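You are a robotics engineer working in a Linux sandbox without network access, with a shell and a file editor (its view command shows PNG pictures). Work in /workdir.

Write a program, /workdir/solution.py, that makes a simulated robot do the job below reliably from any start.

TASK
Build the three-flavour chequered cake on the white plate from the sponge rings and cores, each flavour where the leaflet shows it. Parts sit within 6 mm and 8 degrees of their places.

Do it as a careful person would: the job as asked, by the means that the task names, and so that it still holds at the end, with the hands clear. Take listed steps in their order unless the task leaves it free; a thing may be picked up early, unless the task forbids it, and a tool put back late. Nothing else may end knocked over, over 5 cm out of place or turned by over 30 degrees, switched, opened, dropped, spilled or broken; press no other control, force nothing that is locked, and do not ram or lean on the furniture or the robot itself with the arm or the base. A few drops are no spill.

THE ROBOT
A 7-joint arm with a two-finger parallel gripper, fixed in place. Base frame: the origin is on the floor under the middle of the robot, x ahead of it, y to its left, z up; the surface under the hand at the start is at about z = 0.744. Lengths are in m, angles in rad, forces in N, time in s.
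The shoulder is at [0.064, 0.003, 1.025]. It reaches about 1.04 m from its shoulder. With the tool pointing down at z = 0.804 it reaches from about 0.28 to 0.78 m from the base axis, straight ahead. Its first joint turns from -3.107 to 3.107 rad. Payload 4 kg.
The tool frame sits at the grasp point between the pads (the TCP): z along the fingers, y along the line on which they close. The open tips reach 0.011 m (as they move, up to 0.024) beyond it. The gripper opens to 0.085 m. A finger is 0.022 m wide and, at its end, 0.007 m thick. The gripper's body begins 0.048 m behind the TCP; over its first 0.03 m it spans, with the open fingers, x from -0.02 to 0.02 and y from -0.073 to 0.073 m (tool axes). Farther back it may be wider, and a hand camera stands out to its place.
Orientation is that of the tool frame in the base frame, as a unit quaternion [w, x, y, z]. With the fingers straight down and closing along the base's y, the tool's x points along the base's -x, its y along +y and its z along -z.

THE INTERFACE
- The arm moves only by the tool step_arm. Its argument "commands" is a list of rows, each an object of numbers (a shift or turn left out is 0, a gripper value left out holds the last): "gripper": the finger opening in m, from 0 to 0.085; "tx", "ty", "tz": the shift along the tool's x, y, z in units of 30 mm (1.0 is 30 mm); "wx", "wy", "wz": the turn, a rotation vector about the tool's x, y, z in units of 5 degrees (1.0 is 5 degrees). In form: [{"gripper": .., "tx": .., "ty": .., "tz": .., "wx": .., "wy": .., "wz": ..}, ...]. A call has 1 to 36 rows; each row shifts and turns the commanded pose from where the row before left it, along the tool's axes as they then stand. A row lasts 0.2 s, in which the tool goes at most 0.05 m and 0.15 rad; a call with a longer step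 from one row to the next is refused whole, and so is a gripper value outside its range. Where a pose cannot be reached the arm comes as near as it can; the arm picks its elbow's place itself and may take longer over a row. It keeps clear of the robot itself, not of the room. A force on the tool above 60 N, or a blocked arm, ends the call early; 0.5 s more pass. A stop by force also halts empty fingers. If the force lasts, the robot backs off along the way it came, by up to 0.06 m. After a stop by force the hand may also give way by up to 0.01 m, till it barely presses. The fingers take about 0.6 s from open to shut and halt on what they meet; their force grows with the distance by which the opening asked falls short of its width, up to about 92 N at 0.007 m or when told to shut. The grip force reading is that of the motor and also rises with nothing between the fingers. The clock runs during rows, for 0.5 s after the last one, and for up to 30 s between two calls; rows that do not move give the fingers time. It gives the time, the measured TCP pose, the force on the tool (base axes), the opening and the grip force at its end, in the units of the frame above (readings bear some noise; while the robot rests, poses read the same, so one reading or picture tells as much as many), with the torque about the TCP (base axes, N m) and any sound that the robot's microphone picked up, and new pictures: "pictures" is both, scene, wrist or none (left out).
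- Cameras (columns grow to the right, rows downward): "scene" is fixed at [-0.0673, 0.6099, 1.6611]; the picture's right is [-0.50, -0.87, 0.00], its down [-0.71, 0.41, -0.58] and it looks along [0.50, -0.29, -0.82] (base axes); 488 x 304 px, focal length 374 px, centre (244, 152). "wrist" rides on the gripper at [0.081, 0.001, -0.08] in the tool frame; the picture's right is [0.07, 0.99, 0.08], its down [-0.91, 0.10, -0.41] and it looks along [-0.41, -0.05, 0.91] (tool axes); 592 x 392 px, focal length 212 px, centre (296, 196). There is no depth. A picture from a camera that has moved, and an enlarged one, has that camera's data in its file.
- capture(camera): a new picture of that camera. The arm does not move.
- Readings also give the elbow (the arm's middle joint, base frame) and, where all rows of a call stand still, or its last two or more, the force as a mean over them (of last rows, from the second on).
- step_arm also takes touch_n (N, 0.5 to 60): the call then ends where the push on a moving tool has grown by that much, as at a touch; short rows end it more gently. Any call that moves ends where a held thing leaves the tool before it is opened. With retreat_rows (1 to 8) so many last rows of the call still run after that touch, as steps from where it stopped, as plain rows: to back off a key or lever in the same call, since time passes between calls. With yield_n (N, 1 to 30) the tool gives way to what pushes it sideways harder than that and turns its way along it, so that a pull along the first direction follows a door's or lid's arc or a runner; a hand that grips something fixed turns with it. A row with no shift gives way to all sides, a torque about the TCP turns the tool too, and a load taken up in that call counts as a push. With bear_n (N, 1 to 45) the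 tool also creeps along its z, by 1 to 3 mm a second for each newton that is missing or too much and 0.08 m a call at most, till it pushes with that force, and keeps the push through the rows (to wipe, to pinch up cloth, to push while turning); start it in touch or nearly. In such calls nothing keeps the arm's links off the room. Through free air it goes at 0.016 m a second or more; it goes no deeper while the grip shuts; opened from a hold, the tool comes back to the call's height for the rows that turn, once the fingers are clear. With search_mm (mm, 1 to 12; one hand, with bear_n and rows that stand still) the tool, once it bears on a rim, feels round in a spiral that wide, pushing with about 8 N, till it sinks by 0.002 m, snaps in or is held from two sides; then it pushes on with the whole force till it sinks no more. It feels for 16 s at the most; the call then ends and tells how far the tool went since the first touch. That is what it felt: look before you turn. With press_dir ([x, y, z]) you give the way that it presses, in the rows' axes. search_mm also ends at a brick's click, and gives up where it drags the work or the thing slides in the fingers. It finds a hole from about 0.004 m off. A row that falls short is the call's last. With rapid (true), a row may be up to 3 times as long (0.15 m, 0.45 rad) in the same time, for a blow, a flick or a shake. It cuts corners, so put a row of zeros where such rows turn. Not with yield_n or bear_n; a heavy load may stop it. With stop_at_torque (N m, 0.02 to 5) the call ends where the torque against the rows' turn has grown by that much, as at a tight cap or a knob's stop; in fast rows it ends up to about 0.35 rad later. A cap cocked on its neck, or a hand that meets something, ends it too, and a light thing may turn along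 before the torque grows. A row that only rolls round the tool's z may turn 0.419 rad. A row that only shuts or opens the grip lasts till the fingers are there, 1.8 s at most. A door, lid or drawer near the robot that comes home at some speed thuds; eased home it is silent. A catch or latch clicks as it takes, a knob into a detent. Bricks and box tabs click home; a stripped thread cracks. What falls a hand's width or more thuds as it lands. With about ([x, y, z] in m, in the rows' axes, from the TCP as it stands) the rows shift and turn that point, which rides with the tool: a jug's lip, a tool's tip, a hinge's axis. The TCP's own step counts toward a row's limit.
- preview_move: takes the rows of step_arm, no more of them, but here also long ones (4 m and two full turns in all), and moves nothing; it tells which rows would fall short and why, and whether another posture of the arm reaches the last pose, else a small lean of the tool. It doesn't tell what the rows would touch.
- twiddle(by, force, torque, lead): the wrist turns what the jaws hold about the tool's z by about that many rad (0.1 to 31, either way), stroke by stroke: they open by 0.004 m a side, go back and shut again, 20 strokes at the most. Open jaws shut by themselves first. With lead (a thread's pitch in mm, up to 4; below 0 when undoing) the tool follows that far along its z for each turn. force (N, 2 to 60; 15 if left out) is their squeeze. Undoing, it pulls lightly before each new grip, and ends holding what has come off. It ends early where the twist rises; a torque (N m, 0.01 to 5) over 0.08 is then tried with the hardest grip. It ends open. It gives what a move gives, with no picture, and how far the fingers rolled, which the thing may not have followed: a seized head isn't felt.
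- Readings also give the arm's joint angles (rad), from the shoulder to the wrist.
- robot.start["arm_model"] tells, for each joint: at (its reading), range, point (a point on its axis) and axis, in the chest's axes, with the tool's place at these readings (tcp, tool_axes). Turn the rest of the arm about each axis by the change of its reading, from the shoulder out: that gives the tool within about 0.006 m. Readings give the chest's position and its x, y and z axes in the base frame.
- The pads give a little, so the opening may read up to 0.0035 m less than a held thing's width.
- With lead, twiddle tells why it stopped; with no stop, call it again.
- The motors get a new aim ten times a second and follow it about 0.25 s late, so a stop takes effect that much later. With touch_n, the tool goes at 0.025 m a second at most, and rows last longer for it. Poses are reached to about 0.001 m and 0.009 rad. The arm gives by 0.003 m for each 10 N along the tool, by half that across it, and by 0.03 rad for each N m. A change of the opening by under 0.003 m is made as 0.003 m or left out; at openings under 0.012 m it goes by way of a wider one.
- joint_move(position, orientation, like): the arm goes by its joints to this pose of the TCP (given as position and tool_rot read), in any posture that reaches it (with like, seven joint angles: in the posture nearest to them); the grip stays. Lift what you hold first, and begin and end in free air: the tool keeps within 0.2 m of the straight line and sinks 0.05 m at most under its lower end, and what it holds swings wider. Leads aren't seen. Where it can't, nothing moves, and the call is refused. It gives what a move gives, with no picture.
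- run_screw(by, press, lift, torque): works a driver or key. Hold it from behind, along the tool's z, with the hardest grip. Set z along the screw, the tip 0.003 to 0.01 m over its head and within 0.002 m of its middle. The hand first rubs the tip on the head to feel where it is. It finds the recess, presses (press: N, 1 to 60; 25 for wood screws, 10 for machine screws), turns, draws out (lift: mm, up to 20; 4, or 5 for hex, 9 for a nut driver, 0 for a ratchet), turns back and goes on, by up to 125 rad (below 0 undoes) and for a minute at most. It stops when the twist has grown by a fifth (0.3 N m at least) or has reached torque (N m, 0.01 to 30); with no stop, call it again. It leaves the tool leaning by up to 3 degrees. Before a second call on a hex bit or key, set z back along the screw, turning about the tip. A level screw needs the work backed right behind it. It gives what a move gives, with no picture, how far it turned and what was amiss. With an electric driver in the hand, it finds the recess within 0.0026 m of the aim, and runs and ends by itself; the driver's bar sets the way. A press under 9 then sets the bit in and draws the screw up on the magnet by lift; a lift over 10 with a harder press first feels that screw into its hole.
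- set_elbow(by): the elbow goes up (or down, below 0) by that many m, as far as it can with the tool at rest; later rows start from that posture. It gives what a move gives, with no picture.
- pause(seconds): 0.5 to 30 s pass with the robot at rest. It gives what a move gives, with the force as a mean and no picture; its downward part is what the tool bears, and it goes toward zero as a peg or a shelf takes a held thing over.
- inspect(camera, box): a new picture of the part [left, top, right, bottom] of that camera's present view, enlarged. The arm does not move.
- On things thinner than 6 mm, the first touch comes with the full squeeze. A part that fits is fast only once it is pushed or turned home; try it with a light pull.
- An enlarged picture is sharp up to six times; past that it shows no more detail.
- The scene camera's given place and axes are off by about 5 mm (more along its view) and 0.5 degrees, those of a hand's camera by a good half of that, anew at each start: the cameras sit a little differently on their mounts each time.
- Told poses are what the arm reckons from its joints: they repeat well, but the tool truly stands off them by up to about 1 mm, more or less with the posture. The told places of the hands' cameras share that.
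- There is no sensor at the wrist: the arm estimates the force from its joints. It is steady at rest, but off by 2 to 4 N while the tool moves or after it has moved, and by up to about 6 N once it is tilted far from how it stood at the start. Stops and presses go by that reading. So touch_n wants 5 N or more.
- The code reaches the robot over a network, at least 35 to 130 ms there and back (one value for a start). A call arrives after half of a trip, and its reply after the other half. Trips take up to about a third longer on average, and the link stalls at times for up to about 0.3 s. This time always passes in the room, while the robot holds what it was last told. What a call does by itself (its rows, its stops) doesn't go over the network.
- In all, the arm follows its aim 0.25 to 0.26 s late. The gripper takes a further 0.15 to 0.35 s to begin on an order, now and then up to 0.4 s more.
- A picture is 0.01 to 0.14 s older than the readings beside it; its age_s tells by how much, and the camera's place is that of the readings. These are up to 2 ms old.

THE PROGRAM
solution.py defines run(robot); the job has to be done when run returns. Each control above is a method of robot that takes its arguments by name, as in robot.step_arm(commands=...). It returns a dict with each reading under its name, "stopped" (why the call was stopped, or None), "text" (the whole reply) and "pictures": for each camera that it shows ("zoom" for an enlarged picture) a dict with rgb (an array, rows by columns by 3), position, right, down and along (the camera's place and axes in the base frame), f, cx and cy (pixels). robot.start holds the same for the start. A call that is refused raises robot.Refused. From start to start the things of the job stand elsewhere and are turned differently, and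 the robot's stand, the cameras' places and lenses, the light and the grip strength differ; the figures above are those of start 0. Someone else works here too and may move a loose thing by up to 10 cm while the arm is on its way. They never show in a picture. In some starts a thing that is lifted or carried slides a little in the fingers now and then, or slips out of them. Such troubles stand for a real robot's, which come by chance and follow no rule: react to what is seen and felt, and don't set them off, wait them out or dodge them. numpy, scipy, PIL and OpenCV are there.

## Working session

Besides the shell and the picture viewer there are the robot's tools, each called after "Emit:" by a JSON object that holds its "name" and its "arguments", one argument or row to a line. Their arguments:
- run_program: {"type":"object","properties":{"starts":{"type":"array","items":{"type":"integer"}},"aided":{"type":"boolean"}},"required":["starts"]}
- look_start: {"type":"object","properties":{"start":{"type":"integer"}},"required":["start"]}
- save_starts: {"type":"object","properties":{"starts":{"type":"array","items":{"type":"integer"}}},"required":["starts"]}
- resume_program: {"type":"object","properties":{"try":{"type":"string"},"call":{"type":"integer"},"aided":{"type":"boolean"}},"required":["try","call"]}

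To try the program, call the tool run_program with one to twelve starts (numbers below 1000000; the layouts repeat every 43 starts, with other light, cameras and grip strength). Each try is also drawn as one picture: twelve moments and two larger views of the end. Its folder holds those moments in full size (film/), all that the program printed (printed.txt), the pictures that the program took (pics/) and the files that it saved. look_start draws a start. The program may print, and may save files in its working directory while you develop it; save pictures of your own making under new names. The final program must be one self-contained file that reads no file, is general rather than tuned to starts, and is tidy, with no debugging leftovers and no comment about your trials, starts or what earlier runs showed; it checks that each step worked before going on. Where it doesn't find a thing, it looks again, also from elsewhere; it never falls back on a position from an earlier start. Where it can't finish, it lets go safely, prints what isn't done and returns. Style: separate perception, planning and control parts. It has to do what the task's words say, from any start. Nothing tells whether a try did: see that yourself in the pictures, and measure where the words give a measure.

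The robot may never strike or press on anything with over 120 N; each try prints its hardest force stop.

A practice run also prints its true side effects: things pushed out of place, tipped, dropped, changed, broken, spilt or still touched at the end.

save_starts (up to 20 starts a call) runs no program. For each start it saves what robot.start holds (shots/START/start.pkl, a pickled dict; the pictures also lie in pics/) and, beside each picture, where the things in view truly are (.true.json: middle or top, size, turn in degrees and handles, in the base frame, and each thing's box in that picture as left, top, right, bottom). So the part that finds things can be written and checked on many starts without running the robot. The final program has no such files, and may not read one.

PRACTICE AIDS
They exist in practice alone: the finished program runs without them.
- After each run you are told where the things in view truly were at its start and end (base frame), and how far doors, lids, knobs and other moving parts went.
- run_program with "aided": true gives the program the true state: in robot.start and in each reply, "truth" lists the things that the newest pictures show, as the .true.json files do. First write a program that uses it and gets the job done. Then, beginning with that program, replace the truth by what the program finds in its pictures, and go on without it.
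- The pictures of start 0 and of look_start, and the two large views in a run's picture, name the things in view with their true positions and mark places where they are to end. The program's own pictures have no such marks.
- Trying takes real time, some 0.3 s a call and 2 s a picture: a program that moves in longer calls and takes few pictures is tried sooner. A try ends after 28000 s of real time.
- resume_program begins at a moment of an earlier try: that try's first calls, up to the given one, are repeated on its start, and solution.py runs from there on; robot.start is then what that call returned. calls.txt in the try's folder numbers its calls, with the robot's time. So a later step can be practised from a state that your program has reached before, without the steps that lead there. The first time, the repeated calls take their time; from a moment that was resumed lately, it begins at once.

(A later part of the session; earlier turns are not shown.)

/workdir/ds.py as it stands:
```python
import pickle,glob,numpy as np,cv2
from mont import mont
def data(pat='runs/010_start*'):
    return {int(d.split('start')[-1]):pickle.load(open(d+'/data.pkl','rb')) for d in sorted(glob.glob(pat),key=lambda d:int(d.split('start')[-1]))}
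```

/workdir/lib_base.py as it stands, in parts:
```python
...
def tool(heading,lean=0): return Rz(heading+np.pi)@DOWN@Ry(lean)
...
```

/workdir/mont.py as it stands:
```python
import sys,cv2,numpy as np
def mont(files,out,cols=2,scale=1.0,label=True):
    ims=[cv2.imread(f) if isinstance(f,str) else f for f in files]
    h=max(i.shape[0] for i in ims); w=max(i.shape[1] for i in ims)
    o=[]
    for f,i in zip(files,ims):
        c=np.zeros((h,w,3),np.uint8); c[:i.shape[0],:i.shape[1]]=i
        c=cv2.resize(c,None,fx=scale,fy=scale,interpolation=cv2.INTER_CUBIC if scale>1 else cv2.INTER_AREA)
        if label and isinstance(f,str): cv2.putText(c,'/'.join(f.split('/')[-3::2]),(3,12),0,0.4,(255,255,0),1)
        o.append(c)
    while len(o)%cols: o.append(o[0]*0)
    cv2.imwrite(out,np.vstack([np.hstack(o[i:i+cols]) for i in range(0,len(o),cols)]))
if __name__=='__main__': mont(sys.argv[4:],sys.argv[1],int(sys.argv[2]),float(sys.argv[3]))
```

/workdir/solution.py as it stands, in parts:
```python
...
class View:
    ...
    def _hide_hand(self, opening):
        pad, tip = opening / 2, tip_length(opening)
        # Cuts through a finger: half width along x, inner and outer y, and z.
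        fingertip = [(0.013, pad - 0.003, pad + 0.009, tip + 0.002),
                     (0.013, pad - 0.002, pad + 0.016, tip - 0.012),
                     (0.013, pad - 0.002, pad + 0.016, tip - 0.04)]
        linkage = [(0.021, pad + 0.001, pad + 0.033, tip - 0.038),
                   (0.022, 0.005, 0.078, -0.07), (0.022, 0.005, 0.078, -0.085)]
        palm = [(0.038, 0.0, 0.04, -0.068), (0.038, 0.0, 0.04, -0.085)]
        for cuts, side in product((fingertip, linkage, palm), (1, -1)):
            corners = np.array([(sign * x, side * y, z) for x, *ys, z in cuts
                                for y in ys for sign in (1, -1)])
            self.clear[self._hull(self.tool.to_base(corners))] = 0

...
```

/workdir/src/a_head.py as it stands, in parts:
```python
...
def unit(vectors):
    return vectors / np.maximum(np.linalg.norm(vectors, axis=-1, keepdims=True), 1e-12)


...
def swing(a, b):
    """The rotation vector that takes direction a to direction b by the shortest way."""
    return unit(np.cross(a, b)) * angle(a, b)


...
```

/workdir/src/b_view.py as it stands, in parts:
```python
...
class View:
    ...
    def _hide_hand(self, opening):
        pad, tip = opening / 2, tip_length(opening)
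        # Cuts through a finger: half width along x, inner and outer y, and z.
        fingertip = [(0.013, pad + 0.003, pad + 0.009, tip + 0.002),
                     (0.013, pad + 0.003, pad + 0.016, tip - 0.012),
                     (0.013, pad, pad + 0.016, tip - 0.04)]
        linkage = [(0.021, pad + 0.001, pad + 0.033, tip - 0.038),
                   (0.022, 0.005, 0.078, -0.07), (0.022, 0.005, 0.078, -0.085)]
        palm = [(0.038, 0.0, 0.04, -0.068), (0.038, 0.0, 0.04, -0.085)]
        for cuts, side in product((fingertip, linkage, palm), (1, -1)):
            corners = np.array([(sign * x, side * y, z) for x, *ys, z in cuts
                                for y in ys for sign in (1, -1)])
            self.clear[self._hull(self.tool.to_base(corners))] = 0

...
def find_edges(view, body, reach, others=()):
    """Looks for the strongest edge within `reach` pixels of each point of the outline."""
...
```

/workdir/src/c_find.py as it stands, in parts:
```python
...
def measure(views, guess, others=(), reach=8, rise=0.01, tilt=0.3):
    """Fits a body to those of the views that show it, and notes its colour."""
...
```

```bash
cd /workdir && cat src/e_scene.py src/f_plan.py src/g_arm.py
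```

```text
# ---- Keeping track of the things ------------------------------------------------------

SEAT_TOLERANCE = 0.004


class Scene:
    """Where the things were last seen."""

    def __init__(self, plate):
        self.plate = plate
        self.cake = []    # the parts that sit in their places, in the recipe's order
        self.loose = {}   # the parts that lie about, by their names
        self.board = None
        self.sheet = None

    @property
    def stack(self):
        return [self.plate] + self.cake

    @property
    def board_level(self):
        return self.plate.centre[2] - RIM_OVER_BOARD * self.plate.scale

    def bodies(self, but=None):
        return self.stack + [part for name, part in self.loose.items() if name != but]

    def obstacles(self, but=None):
        return self.bodies(but) + [thing for thing in (self.board, self.sheet) if thing]

    def seat(self, part):
        """The next part as it is to sit: over the plate's middle, or in the ring around it."""
        if part.kind != "large ring":
            return replace(part, centre=self.cake[-1].centre, axis=UP)
        if self.cake:
            z = self.cake[-len(KINDS)].centre[2] + part.height
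        else:
            z = self.plate.centre[2] - RIM_OVER_PLATE_FLOOR * part.scale + part.height / 2
        return replace(part, centre=np.r_[self.plate.centre[:2], z], axis=UP)

    def is_seated(self, part):
        return (np.linalg.norm(part.centre - self.seat(part).centre) < SEAT_TOLERANCE
                and part.tilt * part.radius < 1.25 * SEAT_TOLERANCE)

    def is_halfway_in(self, part):
        seat = self.seat(part)
        return (part.kind == "core" and part.tilt < 0.3
                and level_distance(part.centre, seat.centre) < SEAT_TOLERANCE
                and part.centre[2] - seat.centre[2] < 0.55 * part.height)

    def follow_stack(self, views):
        """Notes where the plate and the cake stand now; False where they are not seen."""
        shift = find_stack(views, self.stack)
        if shift is not None:
            self.plate, *self.cake = (body.shifted(shift) for body in self.stack)
        return shift is not None

    def follow_parts(self, views, names):
        """Measures these loose parts anew, and forgets those that are no longer there."""
        for name in names:
            part = find_again(views, self.loose.pop(name), self.bodies())
            if part:
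                self.loose[name] = part

    def add_parts(self, views, names, resting_level):
        """Looks for these parts on and round the board, lying at about that level."""
        def is_possible(point):
            return (level_distance(point, self.plate.centre) < 0.65
                    and (self.board is None or self.board.inset(point) > -0.25)
                    and (self.sheet is None or self.sheet.distance(point) > 0.012))

        scale = self.plate.scale
        top_level = resting_level + SHAPES["core"][2] * scale
        self.loose.update(find_parts(views, names, top_level, scale, self.bodies(), is_possible))


# ======================================================================================
# Planning
# ======================================================================================

SHOULDER = np.array([0.06, 0.0, 1.025])
WRIST_BEHIND_TCP = 0.3095
WRIST_RANGE = (0.28, 0.72)  # from the shoulder
WIDEST_TWIST = 2.4
CAMERA_ON_TOOL = np.array([0.081, 0.0, -0.08])
WIDE_OPEN = 0.085
PRESSING_OPENING = 0.012
FINGER_HALF_WIDTH = 0.011
HOVER = 0.02  # room under the fingertips or the held part for the last look
LIFT = 0.05
LONGEST_SLIDE = 0.018  # how far a core may be left to slide down its hole


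# ---- The arm's reach and the hand's room ----------------------------------------------

def bearing(point):
    return float(np.arctan2(point[1] - SHOULDER[1], point[0] - SHOULDER[0]))


def hand_axes(heading, pitch=0.0):
    """Fingers down and the camera toward `heading`; a pitch swings the fingers that way."""
    return turn(UP * heading) @ np.diag([1.0, -1.0, -1.0]) @ turn([0.0, pitch, 0.0])


def lean_and_twist(pose):
    """The rotation vector by which the tool leans, and its heading against the arm's bearing."""
    lean = swing(-UP, pose.axes[:, 2])
    x, y, _ = turn(-UP * bearing(pose.position)) @ turn(-lean) @ pose.axes[:, 0]
    return lean, float(np.arctan2(y, x))


def coordinates(pose):
    """Position, lean and heading: between two such sets the wrist never winds past its stop."""
    lean, twist = lean_and_twist(pose)
    return np.r_[pose.position, lean, bearing(pose.position) + twist]


def between(start, goal, shares):
    first, last = coordinates(start), coordinates(goal)
    return [Pose(c[:3], turn(c[3:6]) @ hand_axes(c[6]))
            for c in first + np.outer(shares, last - first)]


def wrist_offset(pose):
    return pose.position - WRIST_BEHIND_TCP * pose.axes[:, 2] - SHOULDER


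def within_reach(pose):
    """The nearest pose with the same axes that the arm reaches."""
    wrist = wrist_offset(pose)
    return pose.shifted(unit(wrist) * np.clip(np.linalg.norm(wrist), *WRIST_RANGE) - wrist)


def strain(poses):
    """How awkward some poses with the same axes are for the arm; infinite out of its reach."""
    lean, twist = lean_and_twist(poses[0])
    lengths = [np.linalg.norm(wrist_offset(pose)) for pose in poses]
    if (abs(twist) > WIDEST_TWIST or np.linalg.norm(lean) > 1.0
            or min(lengths) < WRIST_RANGE[0] or max(lengths) > WRIST_RANGE[1]):
        return np.inf
    return 0.15 * twist ** 2 + 0.7 * lean @ lean + 60 * max(0.0, max(lengths) - 0.66) ** 2


def cut_points(cuts):
    """Points round cuts through the hand, each given by its half length, half width and z."""
    return np.array([(i * x, j * y, z) for x, y, z in cuts for i in (-1, 0, 1) for j in (-1, 1)])


def finger_points(opening):
    pad, tip = opening / 2, tip_length(opening)
    return cut_points((FINGER_HALF_WIDTH, pad + out, tip - back)
                      for out, back in ((0, 0), (0.007, 0), (0.014, 0.012), (0.014, 0.025)))


def hand_points(opening, held=None):
    """Points on the hand, its camera and the held part, in the tool's frame."""
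    linkage = (0.02, opening / 2 + 0.031, tip_length(opening) - 0.038)
    body = [(0.02, 0.073, -0.06), (0.04, 0.04, -0.07), (0.055, 0.055, -0.18), (0.06, 0.06, -0.3)]
    camera = list(product((0.06, 0.125), (-0.08, -0.03, 0.03, 0.08), (-0.06, -0.12)))
    points = [finger_points(opening), cut_points([linkage] + body), camera]
    if held:
        points.append(circle(held, facing_frame(held, -UP), held.radius, -1)[::3])
    return np.vstack(points)


def clearance(poses, points, obstacles):
    swept = np.vstack([pose.to_base(points) for pose in poses])
    return min((thing.distance(swept).min() for thing in obstacles), default=np.inf)


def cheapest(options, obstacles):
    """The plan with the least cost and risk, and that sum; None where all of them collide.

    Each option is a cost, the poses to pass, the points that have to stay clear, and a plan.
    """
    best, least = None, np.inf
    for cost, poses, points, plan in sorted(options, key=lambda option: option[0]):
        if cost >= least:
            break
        room = clearance(poses, points, obstacles)
        cost += (max(0.0, 0.007 - room) / 0.004) ** 2
        if room > 0.0005 and cost < least:
            best, least = plan, cost
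    return best, least


def plan_route(start, goal, points, obstacles):
    """The lowest chain of poses to the goal that keeps the points clear of the obstacles."""
    wanted = min(0.015, clearance([start, goal], points, obstacles) - 0.002)
    routes = []
    for rise, back, share in product((0.0, 0.02, 0.05, 0.09), (0.0, 0.08), (0.5, 0.25, 0.0)):
        level = max(start.position[2], goal.position[2]) + rise
        route = [within_reach(via.shifted([-back, 0.0, level - via.position[2]]))
                 for via in between(start, goal, sorted({share, 1 - share}))] + [goal]
        swept = [pose for leg in zip([start] + route, route)
                 for pose in between(*leg, np.linspace(0, 1, 16))]
        routes.append((clearance(swept, points, obstacles), route))
        if routes[-1][0] >= wanted:
            break
    return max(routes, key=lambda found: found[0])[1]


# ---- Viewpoints -----------------------------------------------------------------------

HOME = Pose(np.array([0.52, 0.05, 1.15]), hand_axes(0.0, 0.3))


def viewpoint(target, distance, slant=0.0, twist=0.0, aside=0.0):
    """The pose in which the camera sees a target over the fingers, `slant` off the vertical."""
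    heading = bearing(target) + twist
    axes = hand_axes(heading, slant + 0.2)
    eye = target - distance * hand_axes(heading, slant)[:, 2] + aside * axes[:, 1]
    return within_reach(Pose(eye - axes @ CAMERA_ON_TOOL, axes))


def overviews(middle, variation):
    targets = [middle + [-0.02, y + 0.06 * variation, 0.0] for y in (0.24, -0.24, 0.0)]
    return [viewpoint(target, 0.41 - 0.08 * abs(variation), 0.15 - 0.12 * variation,
                      -0.8 * bearing(target)) for target in targets]


def calibration_views(plate):
    return [viewpoint(plate.centre - [0.04, 0.0, 0.0], 0.24, slant, twist)
            for slant, twist in ((-0.15, -1.45), (0.62, -1.45), (0.62, 1.45), (-0.15, 1.45))]


def close_views(target, distance, variation):
    return [viewpoint(target, distance, 0.05, 0.5 * variation, aside) for aside in (-0.07, 0.07)]


def leaflet_view(plate, variation):
    position = plate.centre + [-0.06, 0.1 * variation, 0.27 + 0.04 * abs(variation)]
    return within_reach(Pose(position, hand_axes(0.0, 1.1 - 0.2 * abs(variation))))


# ---- Grasps ---------------------------------------------------------------------------

class Grip(NamedTuple):
    """The openings with which the fingers reach for a part, hold it and let it go."""
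    entry: float
    hold: float
    release: float


def grip_for(part):
    """Sponge dents easily, so rings hang on spread fingers and cores get the lightest pinch."""
    if not part.hole:
        hold = 2 * part.radius - 0.0018
        return Grip(hold + 0.012, hold, hold + 0.008)
    fingers = 0.0197 if part.kind == "large ring" else 0.0166
    hold = 2 * np.sqrt(part.hole ** 2 - FINGER_HALF_WIDTH ** 2) - fingers
    return Grip(max(hold - 0.018, 0.002), hold, hold - 0.012)


class Stroke(NamedTuple):
    """A straight move from a pose in free air to the one where the fingers do their work."""
    hover: Pose
    end: Pose


def grasp_stroke(part, axes):
    """Brings the fingers, with these axes, over the face that is turned to them."""
    fingers = axes[:, 2]
    outward = -part.axis * np.sign(part.axis @ fingers)
    pitch = angle(outward, -fingers)
    depth = 0.66 * part.height - 0.008 * np.sin(pitch) if part.hole else 0.009
    middle = part.centre + outward * (part.height - depth) / 2
    end = Pose(middle + fingers * (depth / 2 / np.cos(pitch) - tip_length(grip_for(part).hold)),
               axes)
    way_out = outward if part.hole else -fingers
    return Stroke(end.shifted(way_out * (depth + HOVER + 0.02 * np.sin(pitch))), end)


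def plan_placing(held, seat, in_cake, obstacles):
    """The stroke that sets the held part level on a seat, or None, and its cost."""
    grip = grip_for(held)
    levelled = turn(swing(held.axis, -UP))
    lowest_tip = ((finger_points(grip.release) - held.centre) @ held.axis).min()
    # Fingers round a core have to stop over the ring; the core slides the rest of the way.
    barrier = held.height / 2 if in_cake and not held.hole else -held.height / 2
    drop = max(0.0015, barrier + 0.0025 - lowest_tip)
    if drop > LONGEST_SLIDE:
        return None, np.inf
    options, points = [], hand_points(grip.hold)
    for twist in np.radians(np.arange(-135, 136, 15)):
        axes = hand_axes(bearing(seat.centre) + twist) @ levelled
        seated = Pose(seat.centre - axes @ held.centre, axes)
        stroke = Stroke(seated.shifted(UP * (held.height + HOVER)), seated.shifted(UP * drop))
        options.append((strain(stroke), [stroke.end.shifted(UP * 0.006)], points, stroke))
    return cheapest(options, obstacles)


def plan_grasp(part, seat, obstacles, failed):
    """The tool's axes for a grasp that also suits the seat, unlike the failed ones; or None."""
    steepest, per_pitch = (35, 6.0) if part.hole else (55, 2.0)
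    options, points = [], hand_points(grip_for(part).entry)
    for pitch in np.radians(np.arange(-steepest, steepest + 1, 5)):
        held = seat.carried(grasp_stroke(seat, hand_axes(0.0, pitch)).end.inverse())
        # Where this hold doesn't reach the seat, the part has to be set down and taken anew.
        onward = min(plan_placing(held, seat, True, obstacles)[1], 6.0)
        for side, spin in product((1, -1), np.radians(np.arange(0, 360, 10))):
            axes = turn(swing(UP, side * part.axis)) @ hand_axes(bearing(part.centre) + spin, pitch)
            if axes[2, 2] > -0.5:
                continue
            stroke = grasp_stroke(part, axes)
            cost = (strain([*stroke, stroke.end.shifted(UP * LIFT)]) + onward
                    + per_pitch * pitch ** 2 + axes[2, 1] ** 2
                    + sum(np.exp(2 * (np.trace(axes.T @ other) - 3)) for other in failed))
            options.append((cost, stroke, points, axes))
    return cheapest(options, obstacles)[0]


def plan_press(seat):
    """The stroke with which the fingertips ease a core down into its seat."""
    strokes = []
    for pitch in np.radians(np.arange(0, 40, 5)):
        axes = hand_axes(bearing(seat.centre), pitch)
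        tip_edge = axes @ [-FINGER_HALF_WIDTH * np.sign(pitch), 0.0, tip_length(PRESSING_OPENING)]
        end = Pose(seat.centre + UP * (seat.height / 2 + 0.001) - tip_edge, axes)
        strokes.append(Stroke(end.shifted(UP * (seat.height + HOVER)), end))
    return min(strokes, key=strain)


def free_seats(part, board, bodies):
    """Places on the board where a part can be set down, the roomiest first."""
    steps = [np.arange(-half, half, 0.015) for half in board.half]
    points = board.middle + np.array(list(product(*steps))) @ board.axes
    room = np.min([np.linalg.norm((points - body.centre)[:, :2], axis=1) - body.radius - part.radius
                   for body in bodies] + [board.inset(points) - 0.02], axis=0)
    stretch = np.abs(np.linalg.norm((points - SHOULDER)[:, :2], axis=1) - 0.58)
    order = np.argsort(0.1 * stretch - np.minimum(room, 0.035))
    return [replace(part, centre=points[i] + UP * part.height / 2, axis=UP)
            for i in order if room[i] > 0.004]


# ======================================================================================
# Control
# ======================================================================================

ROW_TIME = 0.2
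ROW_TURN = 0.13
SHIFT_UNIT, TURN_UNIT = 0.03, np.radians(5)
ELBOW_UP = [0.1, 0.3, 0.0, 1.3, 0.0, 1.2, 0.0]
TOUCH = 6.0


class Setback(Exception):
    """A step has not worked; the job goes on from a new look."""


def row(start, goal):
    """The row of step_arm that takes the tool from one pose to the next."""
    shift = (goal.position - start.position) @ start.axes / SHIFT_UNIT
    rotation = turn_vector(start.axes.T @ goal.axes) / TURN_UNIT
    return dict(zip(("tx", "ty", "tz", "wx", "wy", "wz"), map(float, np.r_[shift, rotation])))


def eased(start, goal, speed):
    """A pose for each row of a straight move that starts and ends gently."""
    change = coordinates(goal) - coordinates(start)
    count = 1 + int(np.ceil(max(np.linalg.norm(change[:3]) / (speed * ROW_TIME),
                                (np.linalg.norm(change[3:6]) + abs(change[6])) / ROW_TURN)))
    paces = np.ones(count)
    paces[[0, -1]] = 0.5
    return between(start, goal, np.cumsum(paces) / paces.sum())


class Arm:
    """The arm with its gripper and camera."""

    def __init__(self, robot):
        self.robot = robot
        self.reading = robot.start
        self.aim = self.pose  # rows go on from the commanded pose, not from the measured one
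        self.mount_error = np.zeros(6)

    @property
    def pose(self):
        rotation = Rotation.from_quat(np.roll(self.reading["tool_rot"], -1))
        return Pose(np.array(self.reading["position"], float), rotation.as_matrix())

    @property
    def opening(self):
        return self.reading["gripper_width"]

    def look(self):
        picture = self.robot.capture(camera="wrist")["pictures"]["wrist"]
        return View(picture, self.pose, self.opening, self.mount_error)

    def unwind(self):
        """Goes to the home pose, in a posture from which all of the board is in easy reach."""
        quaternion = np.roll(Rotation.from_matrix(HOME.axes).as_quat(), 1)
        with suppress(self.robot.Refused):
            self.reading = self.robot.joint_move(position=HOME.position.tolist(),
                                                 orientation=quaternion.tolist(), like=ELBOW_UP)
        self.aim = self.pose

    def move(self, *route, speed=0.2, opening=None, **guard):
        """Moves straight from pose to pose; raises a Setback where it doesn't get there."""
        poses = [self.aim]
        for goal in route:
            poses += eased(poses[-1], goal, speed)
        rows = [row(*pair) for pair in zip(poses, poses[1:])] + [{}]
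        if opening is not None:
            rows[0]["gripper"] = float(opening)
        for first in range(0, len(rows), 36):
            self.reading = self.robot.step_arm(commands=rows[first:first + 36], **guard)
            if self.reading["stopped"] or "out of reach" in self.reading["text"]:
                self.aim = self.pose
                raise Setback(self.reading["stopped"] or "a pose was out of reach")
        # Drawing the noted aim toward the reading lets the next move make up for a lasting error.
        self.aim, = between(poses[-1], self.pose, [0.4])

    def feel_along(self, goal, speed=0.025):
        """Moves slowly, and stops at a touch."""
        self.move(goal, speed=speed, touch_n=TOUCH)

    def set_opening(self, opening):
        self.reading = self.robot.step_arm(commands=[{"gripper": float(opening)}, {}])
        if self.reading["stopped"]:
            self.aim = self.pose
            self.reading = self.robot.pause(seconds=1.5)
```

```bash
cd /workdir && cat src/h_job.py src/z_debug.py dev.py
```

```text
# ======================================================================================
# The job
# ======================================================================================

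MOST_SETBACKS = 9  # in a row, before the job is given up
VARIATIONS = (0.0, 0.5, -0.5, 1.0, -1.0)


def title(name):
    kind, flavour = name
    return f"the {flavour} {kind}"


class Job:
    """Decides from what is known what to do next, does it, and checks it."""

    def __init__(self, robot):
        self.arm = Arm(robot)
        self.scene = None
        self.recipe = None
        self.taken = None   # the next part, as it looked where it was last picked up
        self.held = None    # the part in the fingers, in the tool's frame
        self.setbacks = 0
        self.failed_grasps = []

    @property
    def steps_left(self):
        return self.recipe[len(self.scene.cake):]

    @property
    def variation(self):
        """Moves the viewpoints, so that each new look after a setback is from elsewhere."""
        return VARIATIONS[self.setbacks % len(VARIATIONS)]

    def build(self):
        self.arm.unwind()
        while self.recipe is None or self.steps_left:
            try:
                self.next_step()
            except Setback as setback:
                self.setbacks += 1
                if self.setbacks > MOST_SETBACKS:
                    raise
                print(f"Looking again: {setback}.")
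                self.back_off()
                if self.setbacks % 4 == 0 and not self.held:
                    self.go_home()

    def next_step(self):
        if self.scene is None:
            self.survey()
        elif self.recipe is None:
            self.read_leaflet()
        elif self.held:
            self.deliver()
        elif self.steps_left[0] not in self.scene.loose:
            self.search(self.steps_left[0])
        elif self.scene.is_halfway_in(self.scene.loose[self.steps_left[0]]):
            self.press_home(self.steps_left[0])
        else:
            self.fetch(self.steps_left[0])

    # ---- Moving about and looking -----------------------------------------------------

    def travel(self, goal, opening=None):
        points = hand_points(max(self.arm.opening, opening or 0.0), self.held)
        obstacles = self.scene.obstacles() if self.scene else []
        self.arm.move(*plan_route(self.arm.aim, goal, points, obstacles),
                      speed=0.15 if self.held else 0.2, opening=opening)

    def go_home(self):
        with suppress(Setback):
            self.travel(HOME)
        self.arm.unwind()

    def back_off(self):
        """Rises straight out of whatever the hand was doing, and sees what it still holds."""
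        with suppress(Setback):
            rise = np.clip(HOME.position[2] - 0.15 - self.arm.pose.position[2], 0.0, LIFT)
            self.arm.move(within_reach(self.arm.pose.shifted(UP * rise)), speed=0.06)
        if self.held:
            with suppress(Setback):
                self.check_hold(self.arm.look())

    def look_from(self, poses):
        views = []
        for pose in poses:
            self.travel(pose, None if self.held else WIDE_OPEN)
            view = self.arm.look()
            views.append(self.check_hold(view) if self.held else view)
        return views

    def look_closely(self, target):
        """Two views of a spot, from high enough for the fingers to clear the cake."""
        highest = max(body.centre[2] for body in self.scene.bodies())
        poses = close_views(target, max(0.2, highest + 0.165 - target[2]), self.variation)
        return self.look_from(sorted(poses, key=lambda pose: level_distance(
            pose.position, self.arm.pose.position)))

    def check_hold(self, view):
        """Measures how the part lies in the fingers, and gives the view of what is behind it."""
        name = self.held.name
        part = find_again([view], self.held.carried(view.tool))
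        held = part.carried(view.tool.inverse()) if part else None
        if held is None or held.distance(finger_points(self.arm.opening)).min() > 0.003:
            self.held, self.scene.loose[name] = None, self.taken
            raise Setback(f"{title(name)} is not in the fingers")
        held = steadied(held, self.held.axis)
        self.held = replace(held, axis=-held.axis * np.sign(held.axis[2]))
        return view.without([part])

    # ---- Getting to know the scene ----------------------------------------------------

    def survey(self):
        """Finds the plate, the parts and the board, and calibrates the camera on them."""
        home = within_reach(HOME.shifted([0.0, 0.2 * self.variation, 0.0]))
        wide = self.look_from([home])
        plate = find_plate(wide[0], COUNTER_LEVEL + BOARD_THICKNESS + RIM_OVER_BOARD)
        if plate is None:
            raise Setback("the plate is not to be seen")
        wide += self.look_from(overviews(plate.centre - [0.05, 0.0, 0.0], self.variation))
        views = wide + self.look_from(calibration_views(plate))
        correction = calibrate(views, [plate])
        if any(find_edges(view, plate, 3).support < WELL_SUPPORTED
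               for view in views if share_shown(view, plate) > 0.5):
            raise Setback("the plate is not where it was")
        scene = Scene(plate)
        scene.add_parts(wide, list(product(KINDS, FLAVOURS)), scene.board_level)
        self.arm.mount_error += correction + calibrate(views, scene.bodies())
        scene.board = find_board(wide, plate, scene.bodies())
        self.scene, self.setbacks = scene, 0

    def read_leaflet(self):
        scene = self.scene
        view, = self.look_from([leaflet_view(scene.plate, self.variation)])
        self.go_home()
        scene.sheet = find_sheet(view, scene.plate, scene.board_level - BOARD_THICKNESS)
        self.recipe = read_recipe(view, scene.sheet) if scene.sheet else None
        if self.recipe is None:
            raise Setback("the leaflet could not be read")
        self.setbacks = 0

    def look_over_board(self):
        """Brings the places of all things up to date, and gives the views that it took."""
        scene = self.scene
        views = self.look_from(overviews(scene.board.middle, self.variation))
        if not scene.follow_stack(views):
            raise Setback("the plate is not to be seen")
        scene.follow_parts(views, list(scene.loose))
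        missing = [name for name in self.steps_left[bool(self.held):] if name not in scene.loose]
        if missing:
            scene.add_parts(views, missing, scene.board_level)
        return views

    def search(self, name):
        """Looks for a lost part: in its seat, about the board, and on top of other things."""
        scene = self.scene
        if self.taken and (self.check_seat() or name in scene.loose):
            return
        views = self.look_over_board()
        highest = max(body.centre[2] + body.height for body in scene.bodies())
        for level in np.arange(scene.board_level + 0.015, highest, 0.015):
            if name not in scene.loose:
                scene.add_parts(views, [name], level)
        if name not in scene.loose:
            raise Setback(f"{title(name)} is not to be seen")

    # ---- Handling a part --------------------------------------------------------------

    def fetch(self, name):
        scene, arm = self.scene, self.arm
        spot = scene.loose[name].centre
        views = self.look_closely(spot)
        scene.follow_parts(views, [part.name for part in scene.loose.values()
                                   if level_distance(part.centre, spot) < part.radius + 0.07])
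        if name not in scene.loose:
            raise Setback(f"{title(name)} is not where it was")
        part = steadied(scene.loose[name], UP)
        axes = plan_grasp(part, scene.seat(part), scene.obstacles(but=name), self.failed_grasps)
        if axes is None:
            raise Setback(f"the fingers can't get at {title(name)}")
        self.travel(grasp_stroke(part, axes).hover, grip_for(part).entry)

        last_view, others = arm.look(), scene.bodies(but=name)
        part = measure(views + [last_view], part, others)
        if not recognised(part) or find_edges(last_view, part, 3, others).support < 0.35:
            raise Setback(f"{title(name)} is not where it was")
        self.failed_grasps.append(axes)
        self.grasp(steadied(part, UP), axes)
        self.failed_grasps.pop()

    def grasp(self, part, axes):
        arm, stroke = self.arm, grasp_stroke(part, axes)
        arm.move(stroke.hover)
        arm.feel_along(stroke.end)
        arm.set_opening(grip_for(part).hold)
        self.taken = self.scene.loose.pop(part.name)
        self.held = part.carried(arm.pose.inverse())
        arm.move(stroke.end.shifted(UP * LIFT), speed=0.08)
        self.check_hold(arm.look())

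    def deliver(self):
        name = self.held.name
        stroke = self.line_up()
        if stroke is None:
            self.set_down()
            raise Setback(f"{title(name)} needs another grip")
        self.put(stroke)
        if not self.check_seat():
            raise Setback(f"{title(name)} does not sit in its place")

    def line_up(self):
        """Brings the held part over its seat. Gives the stroke into it; None if there is none."""
        scene = self.scene
        for _ in range(4):
            stroke, _ = plan_placing(self.held, scene.seat(self.held), True, scene.obstacles())
            if stroke is None:
                return None
            self.travel(stroke.hover)
            if not scene.follow_stack([self.check_hold(self.arm.look())]):
                self.look_over_board()
                continue
            part = self.held.carried(stroke.hover)
            miss = scene.seat(part).centre + UP * (part.height + HOVER) - part.centre
            if np.linalg.norm(miss * [1, 1, 2]) < 0.003 and part.tilt < 0.02:
                return Stroke(*(pose.shifted(miss * [1, 1, 0]) for pose in stroke))
        raise Setback(f"{title(self.held.name)} does not line up with its place")

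    def put(self, stroke):
        arm = self.arm
        arm.move(stroke.hover)
        arm.feel_along(stroke.end)
        self.let_go()

    def let_go(self):
        self.arm.set_opening(grip_for(self.held).release)
        self.held = None
        self.arm.move(within_reach(self.arm.aim.shifted(UP * 0.04)), speed=0.08)

    def set_down(self):
        """Puts the held part on a free spot of the board."""
        scene = self.scene
        for seat in free_seats(self.held, scene.board, scene.bodies()):
            stroke, _ = plan_placing(self.held, seat, False, scene.obstacles())
            if stroke:
                self.travel(stroke.hover)
                self.check_hold(self.arm.look())
                self.put(stroke)
                scene.loose[seat.name] = seat
                return
        raise Setback(f"there is no room to set {title(self.held.name)} down")

    def press_home(self, name):
        """Eases down a core that has stuck on its way into the ring."""
        stroke = plan_press(self.scene.seat(self.scene.loose[name]))
        self.travel(stroke.hover, PRESSING_OPENING)
        self.taken = self.scene.loose.pop(name)
        self.arm.feel_along(stroke.end, speed=0.008)
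        self.arm.move(stroke.hover, speed=0.08)
        if not self.check_seat():
            raise Setback(f"{title(name)} does not sit in its place")

    def check_seat(self):
        """Whether the part that was taken last sits in its place; if so, it joins the cake."""
        scene = self.scene
        seat = scene.seat(self.taken)
        views = self.look_closely(seat.centre)
        part = find_at_seat(views, seat, scene.stack)
        if part is None:
            return False
        scene.follow_stack([view.without([part]) for view in views])
        if not scene.is_seated(part):
            scene.loose[part.name] = part
            return False
        scene.cake.append(replace(part, axis=UP))
        self.taken, self.setbacks, self.failed_grasps = None, 0, []
        return True

    # ---- Ending -----------------------------------------------------------------------

    def withdraw(self):
        """Lets go of whatever is held, without dropping it, and takes the hand clear."""
        troubles = Setback, self.arm.robot.Refused
        with suppress(*troubles):
            self.back_off()
            if self.held:
                self.set_down()
        if self.held:
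            bottom = self.held.carried(self.arm.pose).centre[2] - self.held.height / 2
            with suppress(*troubles):
                self.arm.feel_along(self.arm.pose.shifted(UP * (self.scene.board_level - bottom)))
            with suppress(*troubles):
                self.let_go()
        with suppress(*troubles):
            self.travel(HOME)

    def report(self):
        if self.recipe is None:
            return "Not done: no part of the cake is built."
        if self.steps_left:
            return f"Not done: the cake lacks {', '.join(map(title, self.steps_left))}."
        return "The cake is built."


def run(robot):
    job = Job(robot)
    try:
        job.build()
    except (Setback, robot.Refused) as reason:
        print(f"Giving up: {reason}.")
    job.withdraw()
    print(job.report())


# ---- debugging wrapper (not part of the final program) ----
import pickle as _pickle, time as _time, traceback as _tb
np.set_printoptions(suppress=True, linewidth=200)
_T = {}; _REC = []; _SUM = []; _NOW = [0]; _T0 = _time.time()
def _small(r):
    return dict(r, pictures={k: dict(p, rgb=cv2.imencode('.jpg', p['rgb'][..., ::-1], [cv2.IMWRITE_JPEG_QUALITY, 98, cv2.IMWRITE_JPEG_SAMPLING_FACTOR, cv2.IMWRITE_JPEG_SAMPLING_FACTOR_444])[1]) for k, p in (r.get('pictures') or {}).items()})
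class _Spy:
    def __init__(s, robot):
        s.r = robot; s.start = robot.start; s.Refused = robot.Refused; _REC.append(('start', {}, _small(robot.start)))
    def __getattr__(s, n):
        def f(**kw):
            r = getattr(s.r, n)(**kw); _REC.append((n, kw, _small(r)))
            if n == 'capture': _T.update({t['name']: t for t in r.get('truth', [])}); print('   pic', len(_REC) - 1)
            else:
                _NOW[0] = r['time']
                print('  ', n, len(kw.get('commands', [])), r['time'], r['position'], 'w', r['gripper_width'], r['finger_force'], 'F', r['wrist_force'], 'q', np.round(r['joint angles'], 1), r['stopped'] or '')
            return r
        return f
def _tn(b): return 'cake plate' if b.kind == 'plate' else f'{b.flavour} sponge core' if b.kind == 'core' else f'{b.kind.split()[0]} {b.flavour} sponge ring'
def _err(b):
    t = _T.get(_tn(b))
    if not t: return '%s %s sup %.2f tilt %.0f' % (_tn(b), b.centre.round(4), b.support, np.degrees(b.tilt))
    c = np.array(t['centre']) + UP * 0.0055 * (b.kind == 'plate')
    return '%s err %s sup %.2f tilt %.0f/%d' % (_tn(b), ((b.centre - c) * 1e3).round(1), b.support, np.degrees(b.tilt), t['tilt'])
def _wrap(owner, n, after=None):
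    g = owner[n] if isinstance(owner, dict) else getattr(owner, n)
    def f(*a, **k):
        if owner is Job: print('>', n, [x for x in a if isinstance(x, tuple) and isinstance(x[0], str)])
        t = _time.process_time(); r = g(*a, **k)
        if after: print('<', n, '%.1fs' % (_time.process_time() - t), after(r, *a))
        return r
    if isinstance(owner, dict): owner[n] = f
    else: setattr(owner, n, f)
def _axes(r, part, *a):
    if r is None: return None
    lean, tw = lean_and_twist(Pose(part.centre, r)); p = np.degrees(np.arccos(min(1, abs(r[:, 2] @ part.axis))))
    if p > 12 or part.tilt > 0.05: _SUM.append('%s t%.0f p%.0f' % (part.kind[:2], np.degrees(part.tilt), p))
    return '%s lean %.0f twist %.0f pitch %.0f' % (_err(part), np.degrees(np.linalg.norm(lean)), np.degrees(tw), p)
_wrap(Job, 'survey', lambda r, j: 'scale %.4f\n  ' % j.scene.plate.scale + '\n  '.join(map(_err, j.scene.bodies())))
_wrap(Job, 'read_leaflet', lambda r, j: (j.scene.sheet.match, [f for _, f in j.recipe]))
_wrap(Job, 'check_hold', lambda r, j, v: _err(j.held.carried(v.tool)) + ' in hand %s' % (j.held.centre * 1e3).round(1))
_wrap(Job, 'look_over_board', lambda r, j: '\n  '.join(map(_err, j.scene.bodies())))
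for _n in ('fetch', 'search', 'deliver', 'set_down', 'press_home', 'put', 'back_off', 'grasp'): _wrap(Job, _n)
_wrap(Job, 'check_seat', lambda r, j: r)
_wrap(globals(), 'plan_grasp', _axes)
_wrap(globals(), 'find_stack', lambda r, *a: None if r is None else (r * 1e3).round(1))
_wrap(globals(), 'find_at_seat', lambda r, v, seat, st: r and _err(r) + ' off seat %s' % ((r.centre - seat.centre) * 1e3).round(1))
_init = Setback.__init__
def _sb(s, m): _init(s, m); print('!!', m); _SUM.append('!%.0f %s' % (_NOW[0], m.replace('the commanded pose is now the measured one', '')[:70]))
Setback.__init__ = _sb
_wrap(Job, 'report', lambda r, j: _SUM.append(r[:40] + ' ' + ','.join(f[:2] for _, f in j.recipe or [])))
_run = run
def run(robot):
    try: _run(_Spy(robot))
    except Exception: _SUM.append(_tb.format_exc()[-900:])
    _pickle.dump(_REC, open('rec.pkl', 'wb'))
    if 'cake plate' in _T:
        p = _T['cake plate']; h = 0.025 * p['size'][0] / 0.172; S = [t for n, t in _T.items() if 'sponge' in n]
        d = np.array([np.subtract(t['centre'], p['centre']) for t in S]); z = (d[:, 2] - 0.002) % h - h / 2
        _SUM.append('TRUE xy<=%.1f z<=%.1f tilt<=%d' % (np.hypot(*d[:, :2].T).max() * 1e3, abs(z).max() * 1e3, max(t['tilt'] for t in S)))
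    print(' ' * 2000); print('SUM %.0fs cpu %.0f real %.0f' % (_NOW[0], _time.process_time(), _time.time() - _T0), ' | '.join(_SUM))
import glob,sys,time
for f in sorted(glob.glob('/workdir/src/[a-h]_*.py')): exec(compile(open(f).read(),f,'exec'))
from ds import data
from mont import mont
np.set_printoptions(suppress=True,linewidth=200)
def mkview(e,m=np.zeros(6)):
    w,x,y,z=e['read']['tool_rot']
    return View(e['pic'],Pose(np.array(e['read']['position']),Rotation.from_quat([x,y,z,w]).as_matrix()),e['read']['gripper_width'],m)
def kind_of(n): return 'plate' if 'plate' in n else 'core' if 'core' in n else n.split()[0]+' ring'
def true_scale(T): return np.mean([t['size'][0]/0.138 for n,t in T.items() if n.startswith('large')][:1]+[T['cake plate']['size'][0]/0.172])
def tbody(T,n):
    s=true_scale(T); c=np.array(T[n]['centre'])
    if n=='cake plate': c[2]+=0.0055*s
    return Body(kind_of(n),c,s,flavour=next((f for f in FLAVOURS if f in n),None))
def things(T): return [n for n in T if 'sponge' in n or n=='cake plate']
def draw(v,bodies,k=2,crop=None,mask=True,txt=None):
    im=v.rgb[:,:,::-1].astype('u1').copy(); im=cv2.resize(im,None,fx=k,fy=k,interpolation=cv2.INTER_CUBIC)
    if mask:
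        cs,_=cv2.findContours(cv2.resize(v.clear,None,fx=k,fy=k,interpolation=0),cv2.RETR_LIST,1); cv2.drawContours(im,cs,-1,(255,255,0),1)
    for b in bodies:
        P=(v.project(outline(b,v.eye)[0])+.5)*k-.5
        for p in P: cv2.circle(im,tuple(np.clip(p*8,-1e5,1e5).round().astype(int)),int(4*k**.5),(255,0,0),-1,cv2.LINE_AA,3)
        cv2.putText(im,'%s %.2f %d'%((b.flavour or '')[:2],b.support,np.degrees(b.tilt)),tuple(np.clip(P.min(0),-1e4,1e4).astype(int)),0,0.4,(255,255,255),1)
    if crop is not None:
        c,h=crop; im=cv2.getRectSubPix(im,(int(2*h*k),int(2*h*k)),tuple(float(x) for x in (v.project(c)*k).round()+.5))
    if txt: cv2.putText(im,txt,(3,12),0,0.45,(0,255,255),1)
    return im
import pickle
def recorded(run):
    """entries like the data sets', from a debug run's rec.pkl"""
    L=[]; T={}
    for i,(n,kw,r) in enumerate(pickle.load(open(run+'/rec.pkl','rb'))):
        if n=='capture':
            p=r['pictures']['wrist']; p['rgb']=cv2.imdecode(p['rgb'],1)[...,::-1].copy()
            T=T|{t['name']:t for t in r.get('truth',[])}; L.append(dict(tag=i,pic=r['pictures']['wrist'],truth=T,read=read))
        else: read=r
    return L
def calibrated(L):
    V=[mkview(e) for e in L[:8]]; T=L[7]['truth']; B=[tbody(T,n) for n in things(T)]
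    return calibrate(V,B),B[0].scale
def contrast(view,body):
    face, around = face_pixels(view, body), face_pixels(view, body, (1.4, 1.7))
    if min(len(face), len(around)) < 30: return None
    inside, outside = (np.median(colours_at(view, pixels), axis=0) + 12 for pixels in (face, around))
    grain = np.hypot(*((colours_at(view, face + step) - colours_at(view, face - step)).sum(1) for step in np.eye(2)))
    ratio = np.log(inside / outside)
    return np.round([np.median(grain)/inside.sum(), ratio.std(), ratio.mean()],3)
```

```bash
cd /workdir && cat t13.py t14.py t10.py ds.py mont.py; ls runs runs/015 runs/015/*| head -80
```

```text
from dev import *
import dev
C=[]
for s,L in data('runs/012_start*').items():
    E=[e for e in L if e['tag'].split()[0] in('over','survey','look','near')][:8]; V=[mkview(e) for e in E]; T=E[0]['truth']|E[3]['truth']
    B=[tbody(T,n) for n in things(T)]; m=calibrate(V,B); sc=B[0].scale
    for e in L:
        tag,_,n=e['tag'].partition(' ')
        if tag in('lift','above') and 'core' in n and e['truth'][n]['tilt']<2: C.append((mkview(e,m),replace(tbody(e['truth'],n),scale=sc)))
for s,K in ((1,(93,95,156,158,219,221)),(27,(97,99,160,162,231,233)),(14,(88,90,151,153,231,233))):
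    L=recorded(f'runs/015_start{s}'); m,sc=calibrated(L); D={e['tag']:e for e in L}
    for k in K:
        v=mkview(D[k],m); b=Body('core',np.zeros(3),sc); C.append((v,b.carried(grasp_stroke(b,hand_axes(0)).end.inverse()).carried(v.tool)))
    if s==27: P=[(v,b.carried(grasp_stroke(b,hand_axes(0,np.radians(55))).end.inverse()).carried(v.tool)) for v in [mkview(D[k],m) for k in (75,77,79,81)]]
def stats(C,**k):
    R=[]
    for v,tb in C:
        b=measure([v],tb,**k); R.append(np.r_[(b.centre-tb.centre)@v.tool.axes*1e3,np.degrees(swing(tb.axis,b.axis)@v.tool.axes)[:2],b.support,find_edges(v,tb,3).support])
    return np.array(R)
exec(open('t13.py').read())
S=P[:2]+[C[i] for i in (0,3,7,9,13,17,26,30,32,36)]
mont([draw(v,[b],4,crop=(b.centre,50),mask=False) for v,b in S],'v/a.png',4)
from dev import *
IM=[]
def diff(c,ref):
    r=np.log((c+12)/(ref+12)); return r.std(-1), r.mean(-1)
for s,L in data('runs/012_start*').items():
    E=[e for e in L if e['tag'].split()[0] in('over','survey','look','near')][:8]; V=[mkview(e) for e in E]; T=E[0]['truth']|E[3]['truth']
    B=[tbody(T,n) for n in things(T)]; m=calibrate(V,B); sc=B[0].scale
    D=[e for e in L if e['tag'].startswith('done')]; K=[e for e in L if e['tag'].startswith('look')]
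    for i,e in enumerate(D):
        n=e['tag'][5:]; tb=replace(tbody(e['truth'],n),scale=sc)
        ref=measure([mkview(K[i],m)],replace(tbody(K[i]['truth'],n),scale=sc)).colour
        out='%2d %-26s'%(s,n)
        for ee in ([e]+([D[i-1]] if i else [])):
            v=mkview(ee,m); c=colours_at(v,face_pixels(v,tb)); h,b=diff(c,ref)
            out+=' | hue %s light %s ok %.2f'%(np.percentile(h,[20,80]).round(2),np.percentile(b,[20,80]).round(2),(np.hypot(h,b/4)<0.12).mean())
        print(out)
        if s in (1,17) and i in(0,1,2,3,4,5): IM.append(draw(mkview(e,m),[],1))
mont(IM,'v/a.png',3,0.9)
import pickle,glob,numpy as np,cv2
from mont import mont
def data(pat='runs/010_start*'):
    return {int(d.split('start')[-1]):pickle.load(open(d+'/data.pkl','rb')) for d in sorted(glob.glob(pat),key=lambda d:int(d.split('start')[-1]))}
import sys,cv2,numpy as np
def mont(files,out,cols=2,scale=1.0,label=True):
    ims=[cv2.imread(f) if isinstance(f,str) else f for f in files]
    h=max(i.shape[0] for i in ims); w=max(i.shape[1] for i in ims)
    o=[]
    for f,i in zip(files,ims):
        c=np.zeros((h,w,3),np.uint8); c[:i.shape[0],:i.shape[1]]=i
        c=cv2.resize(c,None,fx=scale,fy=scale,interpolation=cv2.INTER_CUBIC if scale>1 else cv2.INTER_AREA)
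        if label and isinstance(f,str): cv2.putText(c,'/'.join(f.split('/')[-3::2]),(3,12),0,0.4,(255,255,0),1)
        o.append(c)
    while len(o)%cols: o.append(o[0]*0)
    cv2.imwrite(out,np.vstack([np.hstack(o[i:i+cols]) for i in range(0,len(o),cols)]))
if __name__=='__main__': mont(sys.argv[4:],sys.argv[1],int(sys.argv[2]),float(sys.argv[3]))
runs:
003_start0
004_start0
005_start0
006_start0
006_start10
006_start9
007_start0
008_start0
008_start9
009_start0
009_start19
010_start0
010_start1
010_start11
010_start12
010_start14
010_start16
010_start17
010_start22
010_start27
010_start3
010_start5
010_start7
011_start0
011_start19
011_start27
012_start0
012_start1
012_start17
012_start9
013_start13
013_start15
013_start2
013_start23
013_start4
013_start46
013_start50
013_start54
013_start57
013_start6
013_start70
013_start8
014_start1
015_start1
015_start11
015_start14
015_start27
ls: cannot access 'runs/015/*': No such file or directory
```

```bash
cd /workdir && export OMP_NUM_THREADS=1 OPENBLAS_NUM_THREADS=1 && python3 - <<'E'
import re
s=open('src/b_view.py').read()
s=s.replace("""[(0.013, pad + 0.003, pad + 0.009, tip + 0.002),
                     (0.013, pad + 0.003, pad + 0.016, tip - 0.012),
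                     (0.013, pad, pad + 0.016, tip - 0.04)]""","""[(0.013, pad - 0.003, pad + 0.009, tip + 0.002),
                     (0.013, pad - 0.002, pad + 0.016, tip - 0.012),
                     (0.013, pad - 0.002, pad + 0.016, tip - 0.04)]""")
open('src/b_view.py','w').write(s)
E
cat > t15.py <<'E'
exec(open('t13.py').read())
for v,tb in C+P:
    b=measure([v],tb); d=b.centre-tb.centre; s=unit(tb.centre-v.eye)
    print(((d@v.tool.axes)*1e3).round(1),'along %.1f across %.1f'%(d@s*1e3,np.linalg.norm(np.cross(d,s))*1e3),np.degrees(swing(tb.axis*np.sign(tb.axis[2]),b.axis)@v.tool.axes)[:2].round(0),'sup %.2f pred %.2f'%(b.support,find_edges(v,tb,3).support),'ext %.0f'%find_edges(v,tb,3).extent, tb.flavour)
E
python3 t15.py
```

```text
[-0.9  0.5 -0.6] along 0.1 across 1.1 [ 0. -1.] sup 0.94 pred 0.33 ext 50 cocoa
[-0.2  0.1  0.4] along 0.4 across 0.1 [ 1. -1.] sup 0.88 pred 0.88 ext 50 cocoa
[-0.3  0.1 -0.6] along -0.3 across 0.6 [ 0. -1.] sup 0.94 pred 0.67 ext 50 cherry
[ 0.4  0.7 -0.3] along -0.5 across 0.7 [ 0. -1.] sup 0.91 pred 0.77 ext 50 cherry
[-0.3 -0.  -0.4] along -0.1 across 0.5 [ 0. -1.] sup 0.83 pred 0.74 ext 50 lemon
[ 0.4  0.4 -1. ] along -1.0 across 0.5 [-0. -1.] sup 0.93 pred 0.73 ext 50 lemon
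[-0.8 -0.5  0.6] along 0.9 across 0.6 [-0. -1.] sup 0.82 pred 0.70 ext 51 cherry
[-0.8 -0.   1.3] along 1.5 across 0.1 [-0. -1.] sup 0.92 pred 0.82 ext 50 cherry
[-1.2 -0.6  2.4] along 2.6 across 0.8 [ 0. -1.] sup 0.93 pred 0.59 ext 51 cocoa
[-0.4 -0.4  1.6] along 1.6 across 0.7 [-0. -1.] sup 0.84 pred 0.60 ext 51 cocoa
[-0.8 -0.4  1.4] along 1.6 across 0.4 [ 2. -1.] sup 0.80 pred 0.64 ext 50 lemon
[-0.3 -0.2  0.9] along 0.9 across 0.3 [-0. -0.] sup 0.87 pred 0.81 ext 48 lemon
[-0.2  1.4  0.9] along 0.8 across 1.5 [ 0. -1.] sup 0.97 pred 0.50 ext 51 cherry
[-0.5  1.6  1.4] along 1.4 across 1.7 [-0. -1.] sup 0.96 pred 0.45 ext 53 cherry
[-1.3  1.3  1.9] along 2.3 across 1.3 [ 0. -1.] sup 0.93 pred 0.61 ext 50 cocoa
[-0.9  1.5  2.3] along 2.3 across 1.7 [-0. -1.] sup 0.91 pred 0.41 ext 51 cocoa
[-0.6  0.8  1.5] along 1.5 across 0.9 [ 1. -1.] sup 0.88 pred 0.58 ext 49 lemon
[-0.8  2.   1.8] along 1.9 across 2.1 [ 1. -1.] sup 0.90 pred 0.44 ext 49 lemon
[-2.4  0.3  2.8] along 3.6 across 0.4 [-1. -2.] sup 0.84 pred 0.46 ext 49 cocoa
[-2.1  0.8  2.7] along 3.4 across 0.7 [ 6. -1.] sup 0.80 pred 0.48 ext 49 cocoa
[-0.9  0.4  0.2] along 0.7 across 0.7 [-1. -1.] sup 0.90 pred 0.56 ext 49 cherry
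[-0.5  0.1  1.2] along 1.2 across 0.3 [-1. -0.] sup 0.91 pred 0.76 ext 47 cherry
[-0.7  0.6  0.3] along 0.7 across 0.7 [5. 2.] sup 0.76 pred 0.69 ext 48 lemon
[ 0.3 -0.1 -0.4] along -0.5 across 0.1 [-1. -0.] sup 0.85 pred 0.83 ext 48 lemon
[-1.2  0.3  0.9] along 1.5 across 0.6 [ 1. -6.] sup 0.75 pred 0.28 ext 51 None
[-1.3  0.8  0.5] along 1.1 across 1.1 [ 5. -3.] sup 0.83 pred 0.34 ext 51 None
[-1.7  0.3  2.3] along 2.8 across 0.3 [ 0. -1.] sup 0.88 pred 0.63 ext 51 None
[-1.6  0.4  2.2] along 2.7 across 0.3 [ 0. -1.] sup 0.89 pred 0.63 ext 51 None
[-1.   0.2  0.9] along 1.3 across 0.4 [-0. -1.] sup 0.90 pred 0.70 ext 51 None
[-0.8  0.3  1. ] along 1.3 across 0.3 [-0. -0.] sup 0.89 pred 0.80 ext 51 None
[-2.1  0.3  3.4] along 4.0 across 0.5 [-0. -1.] sup 0.76 pred 0.58 ext 47 None
[-1.7  0.2  3.1] along 3.6 across 0.5 [-1. -1.] sup 0.86 pred 0.62 ext 47 None
[-1.6  0.   3.4] along 3.6 across 0.7 [-4. -3.] sup 0.81 pred 0.51 ext 46 None
[-1.8 -0.1  4. ] along 4.3 across 0.9 [-3. -2.] sup 0.85 pred 0.47 ext 47 None
[-1.4  0.3  2.8] along 3.0 across 0.6 [-0. -1.] sup 0.85 pred 0.60 ext 47 None
[-0.8  0.4  3.3] along 3.1 across 1.4 [ 0. -1.] sup 0.93 pred 0.46 ext 47 None
[-2.6 -0.1  1.7] along 2.9 across 1.1 [-1. -1.] sup 0.97 pred 0.28 ext 49 None
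[-2.6 -0.1  1.6] along 2.9 across 1.1 [-1. -1.] sup 0.88 pred 0.35 ext 49 None
[-0.8  0.1  0.4] along 0.8 across 0.4 [ 1. -1.] sup 0.85 pred 0.65 ext 49 None
[-0.5  0.1  0.2] along 0.4 across 0.3 [ 1. -0.] sup 0.91 pred 0.83 ext 49 None
[-1.8  0.   0.4] along 1.4 across 1.2 [-2. -2.] sup 0.83 pred 0.16 ext 49 None
[-1.4  0.1  0.6] along 1.3 across 0.8 [ 0. -6.] sup 0.94 pred 0.19 ext 49 None
[-1.   0.8  2.6] along 2.6 across 1.2 [-1. -1.] sup 0.78 pred 0.41 ext 43 None
[-2.1  0.1  4.6] along 4.9 across 1.2 [-2. -5.] sup 0.79 pred 0.39 ext 43 None
[-1.8  0.6  4. ] along 4.2 across 1.3 [ 3. -2.] sup 0.81 pred 0.41 ext 41 None
[-1.1  0.3  2.8] along 2.9 across 0.9 [ 0. -1.] sup 0.78 pred 0.41 ext 43 None
```

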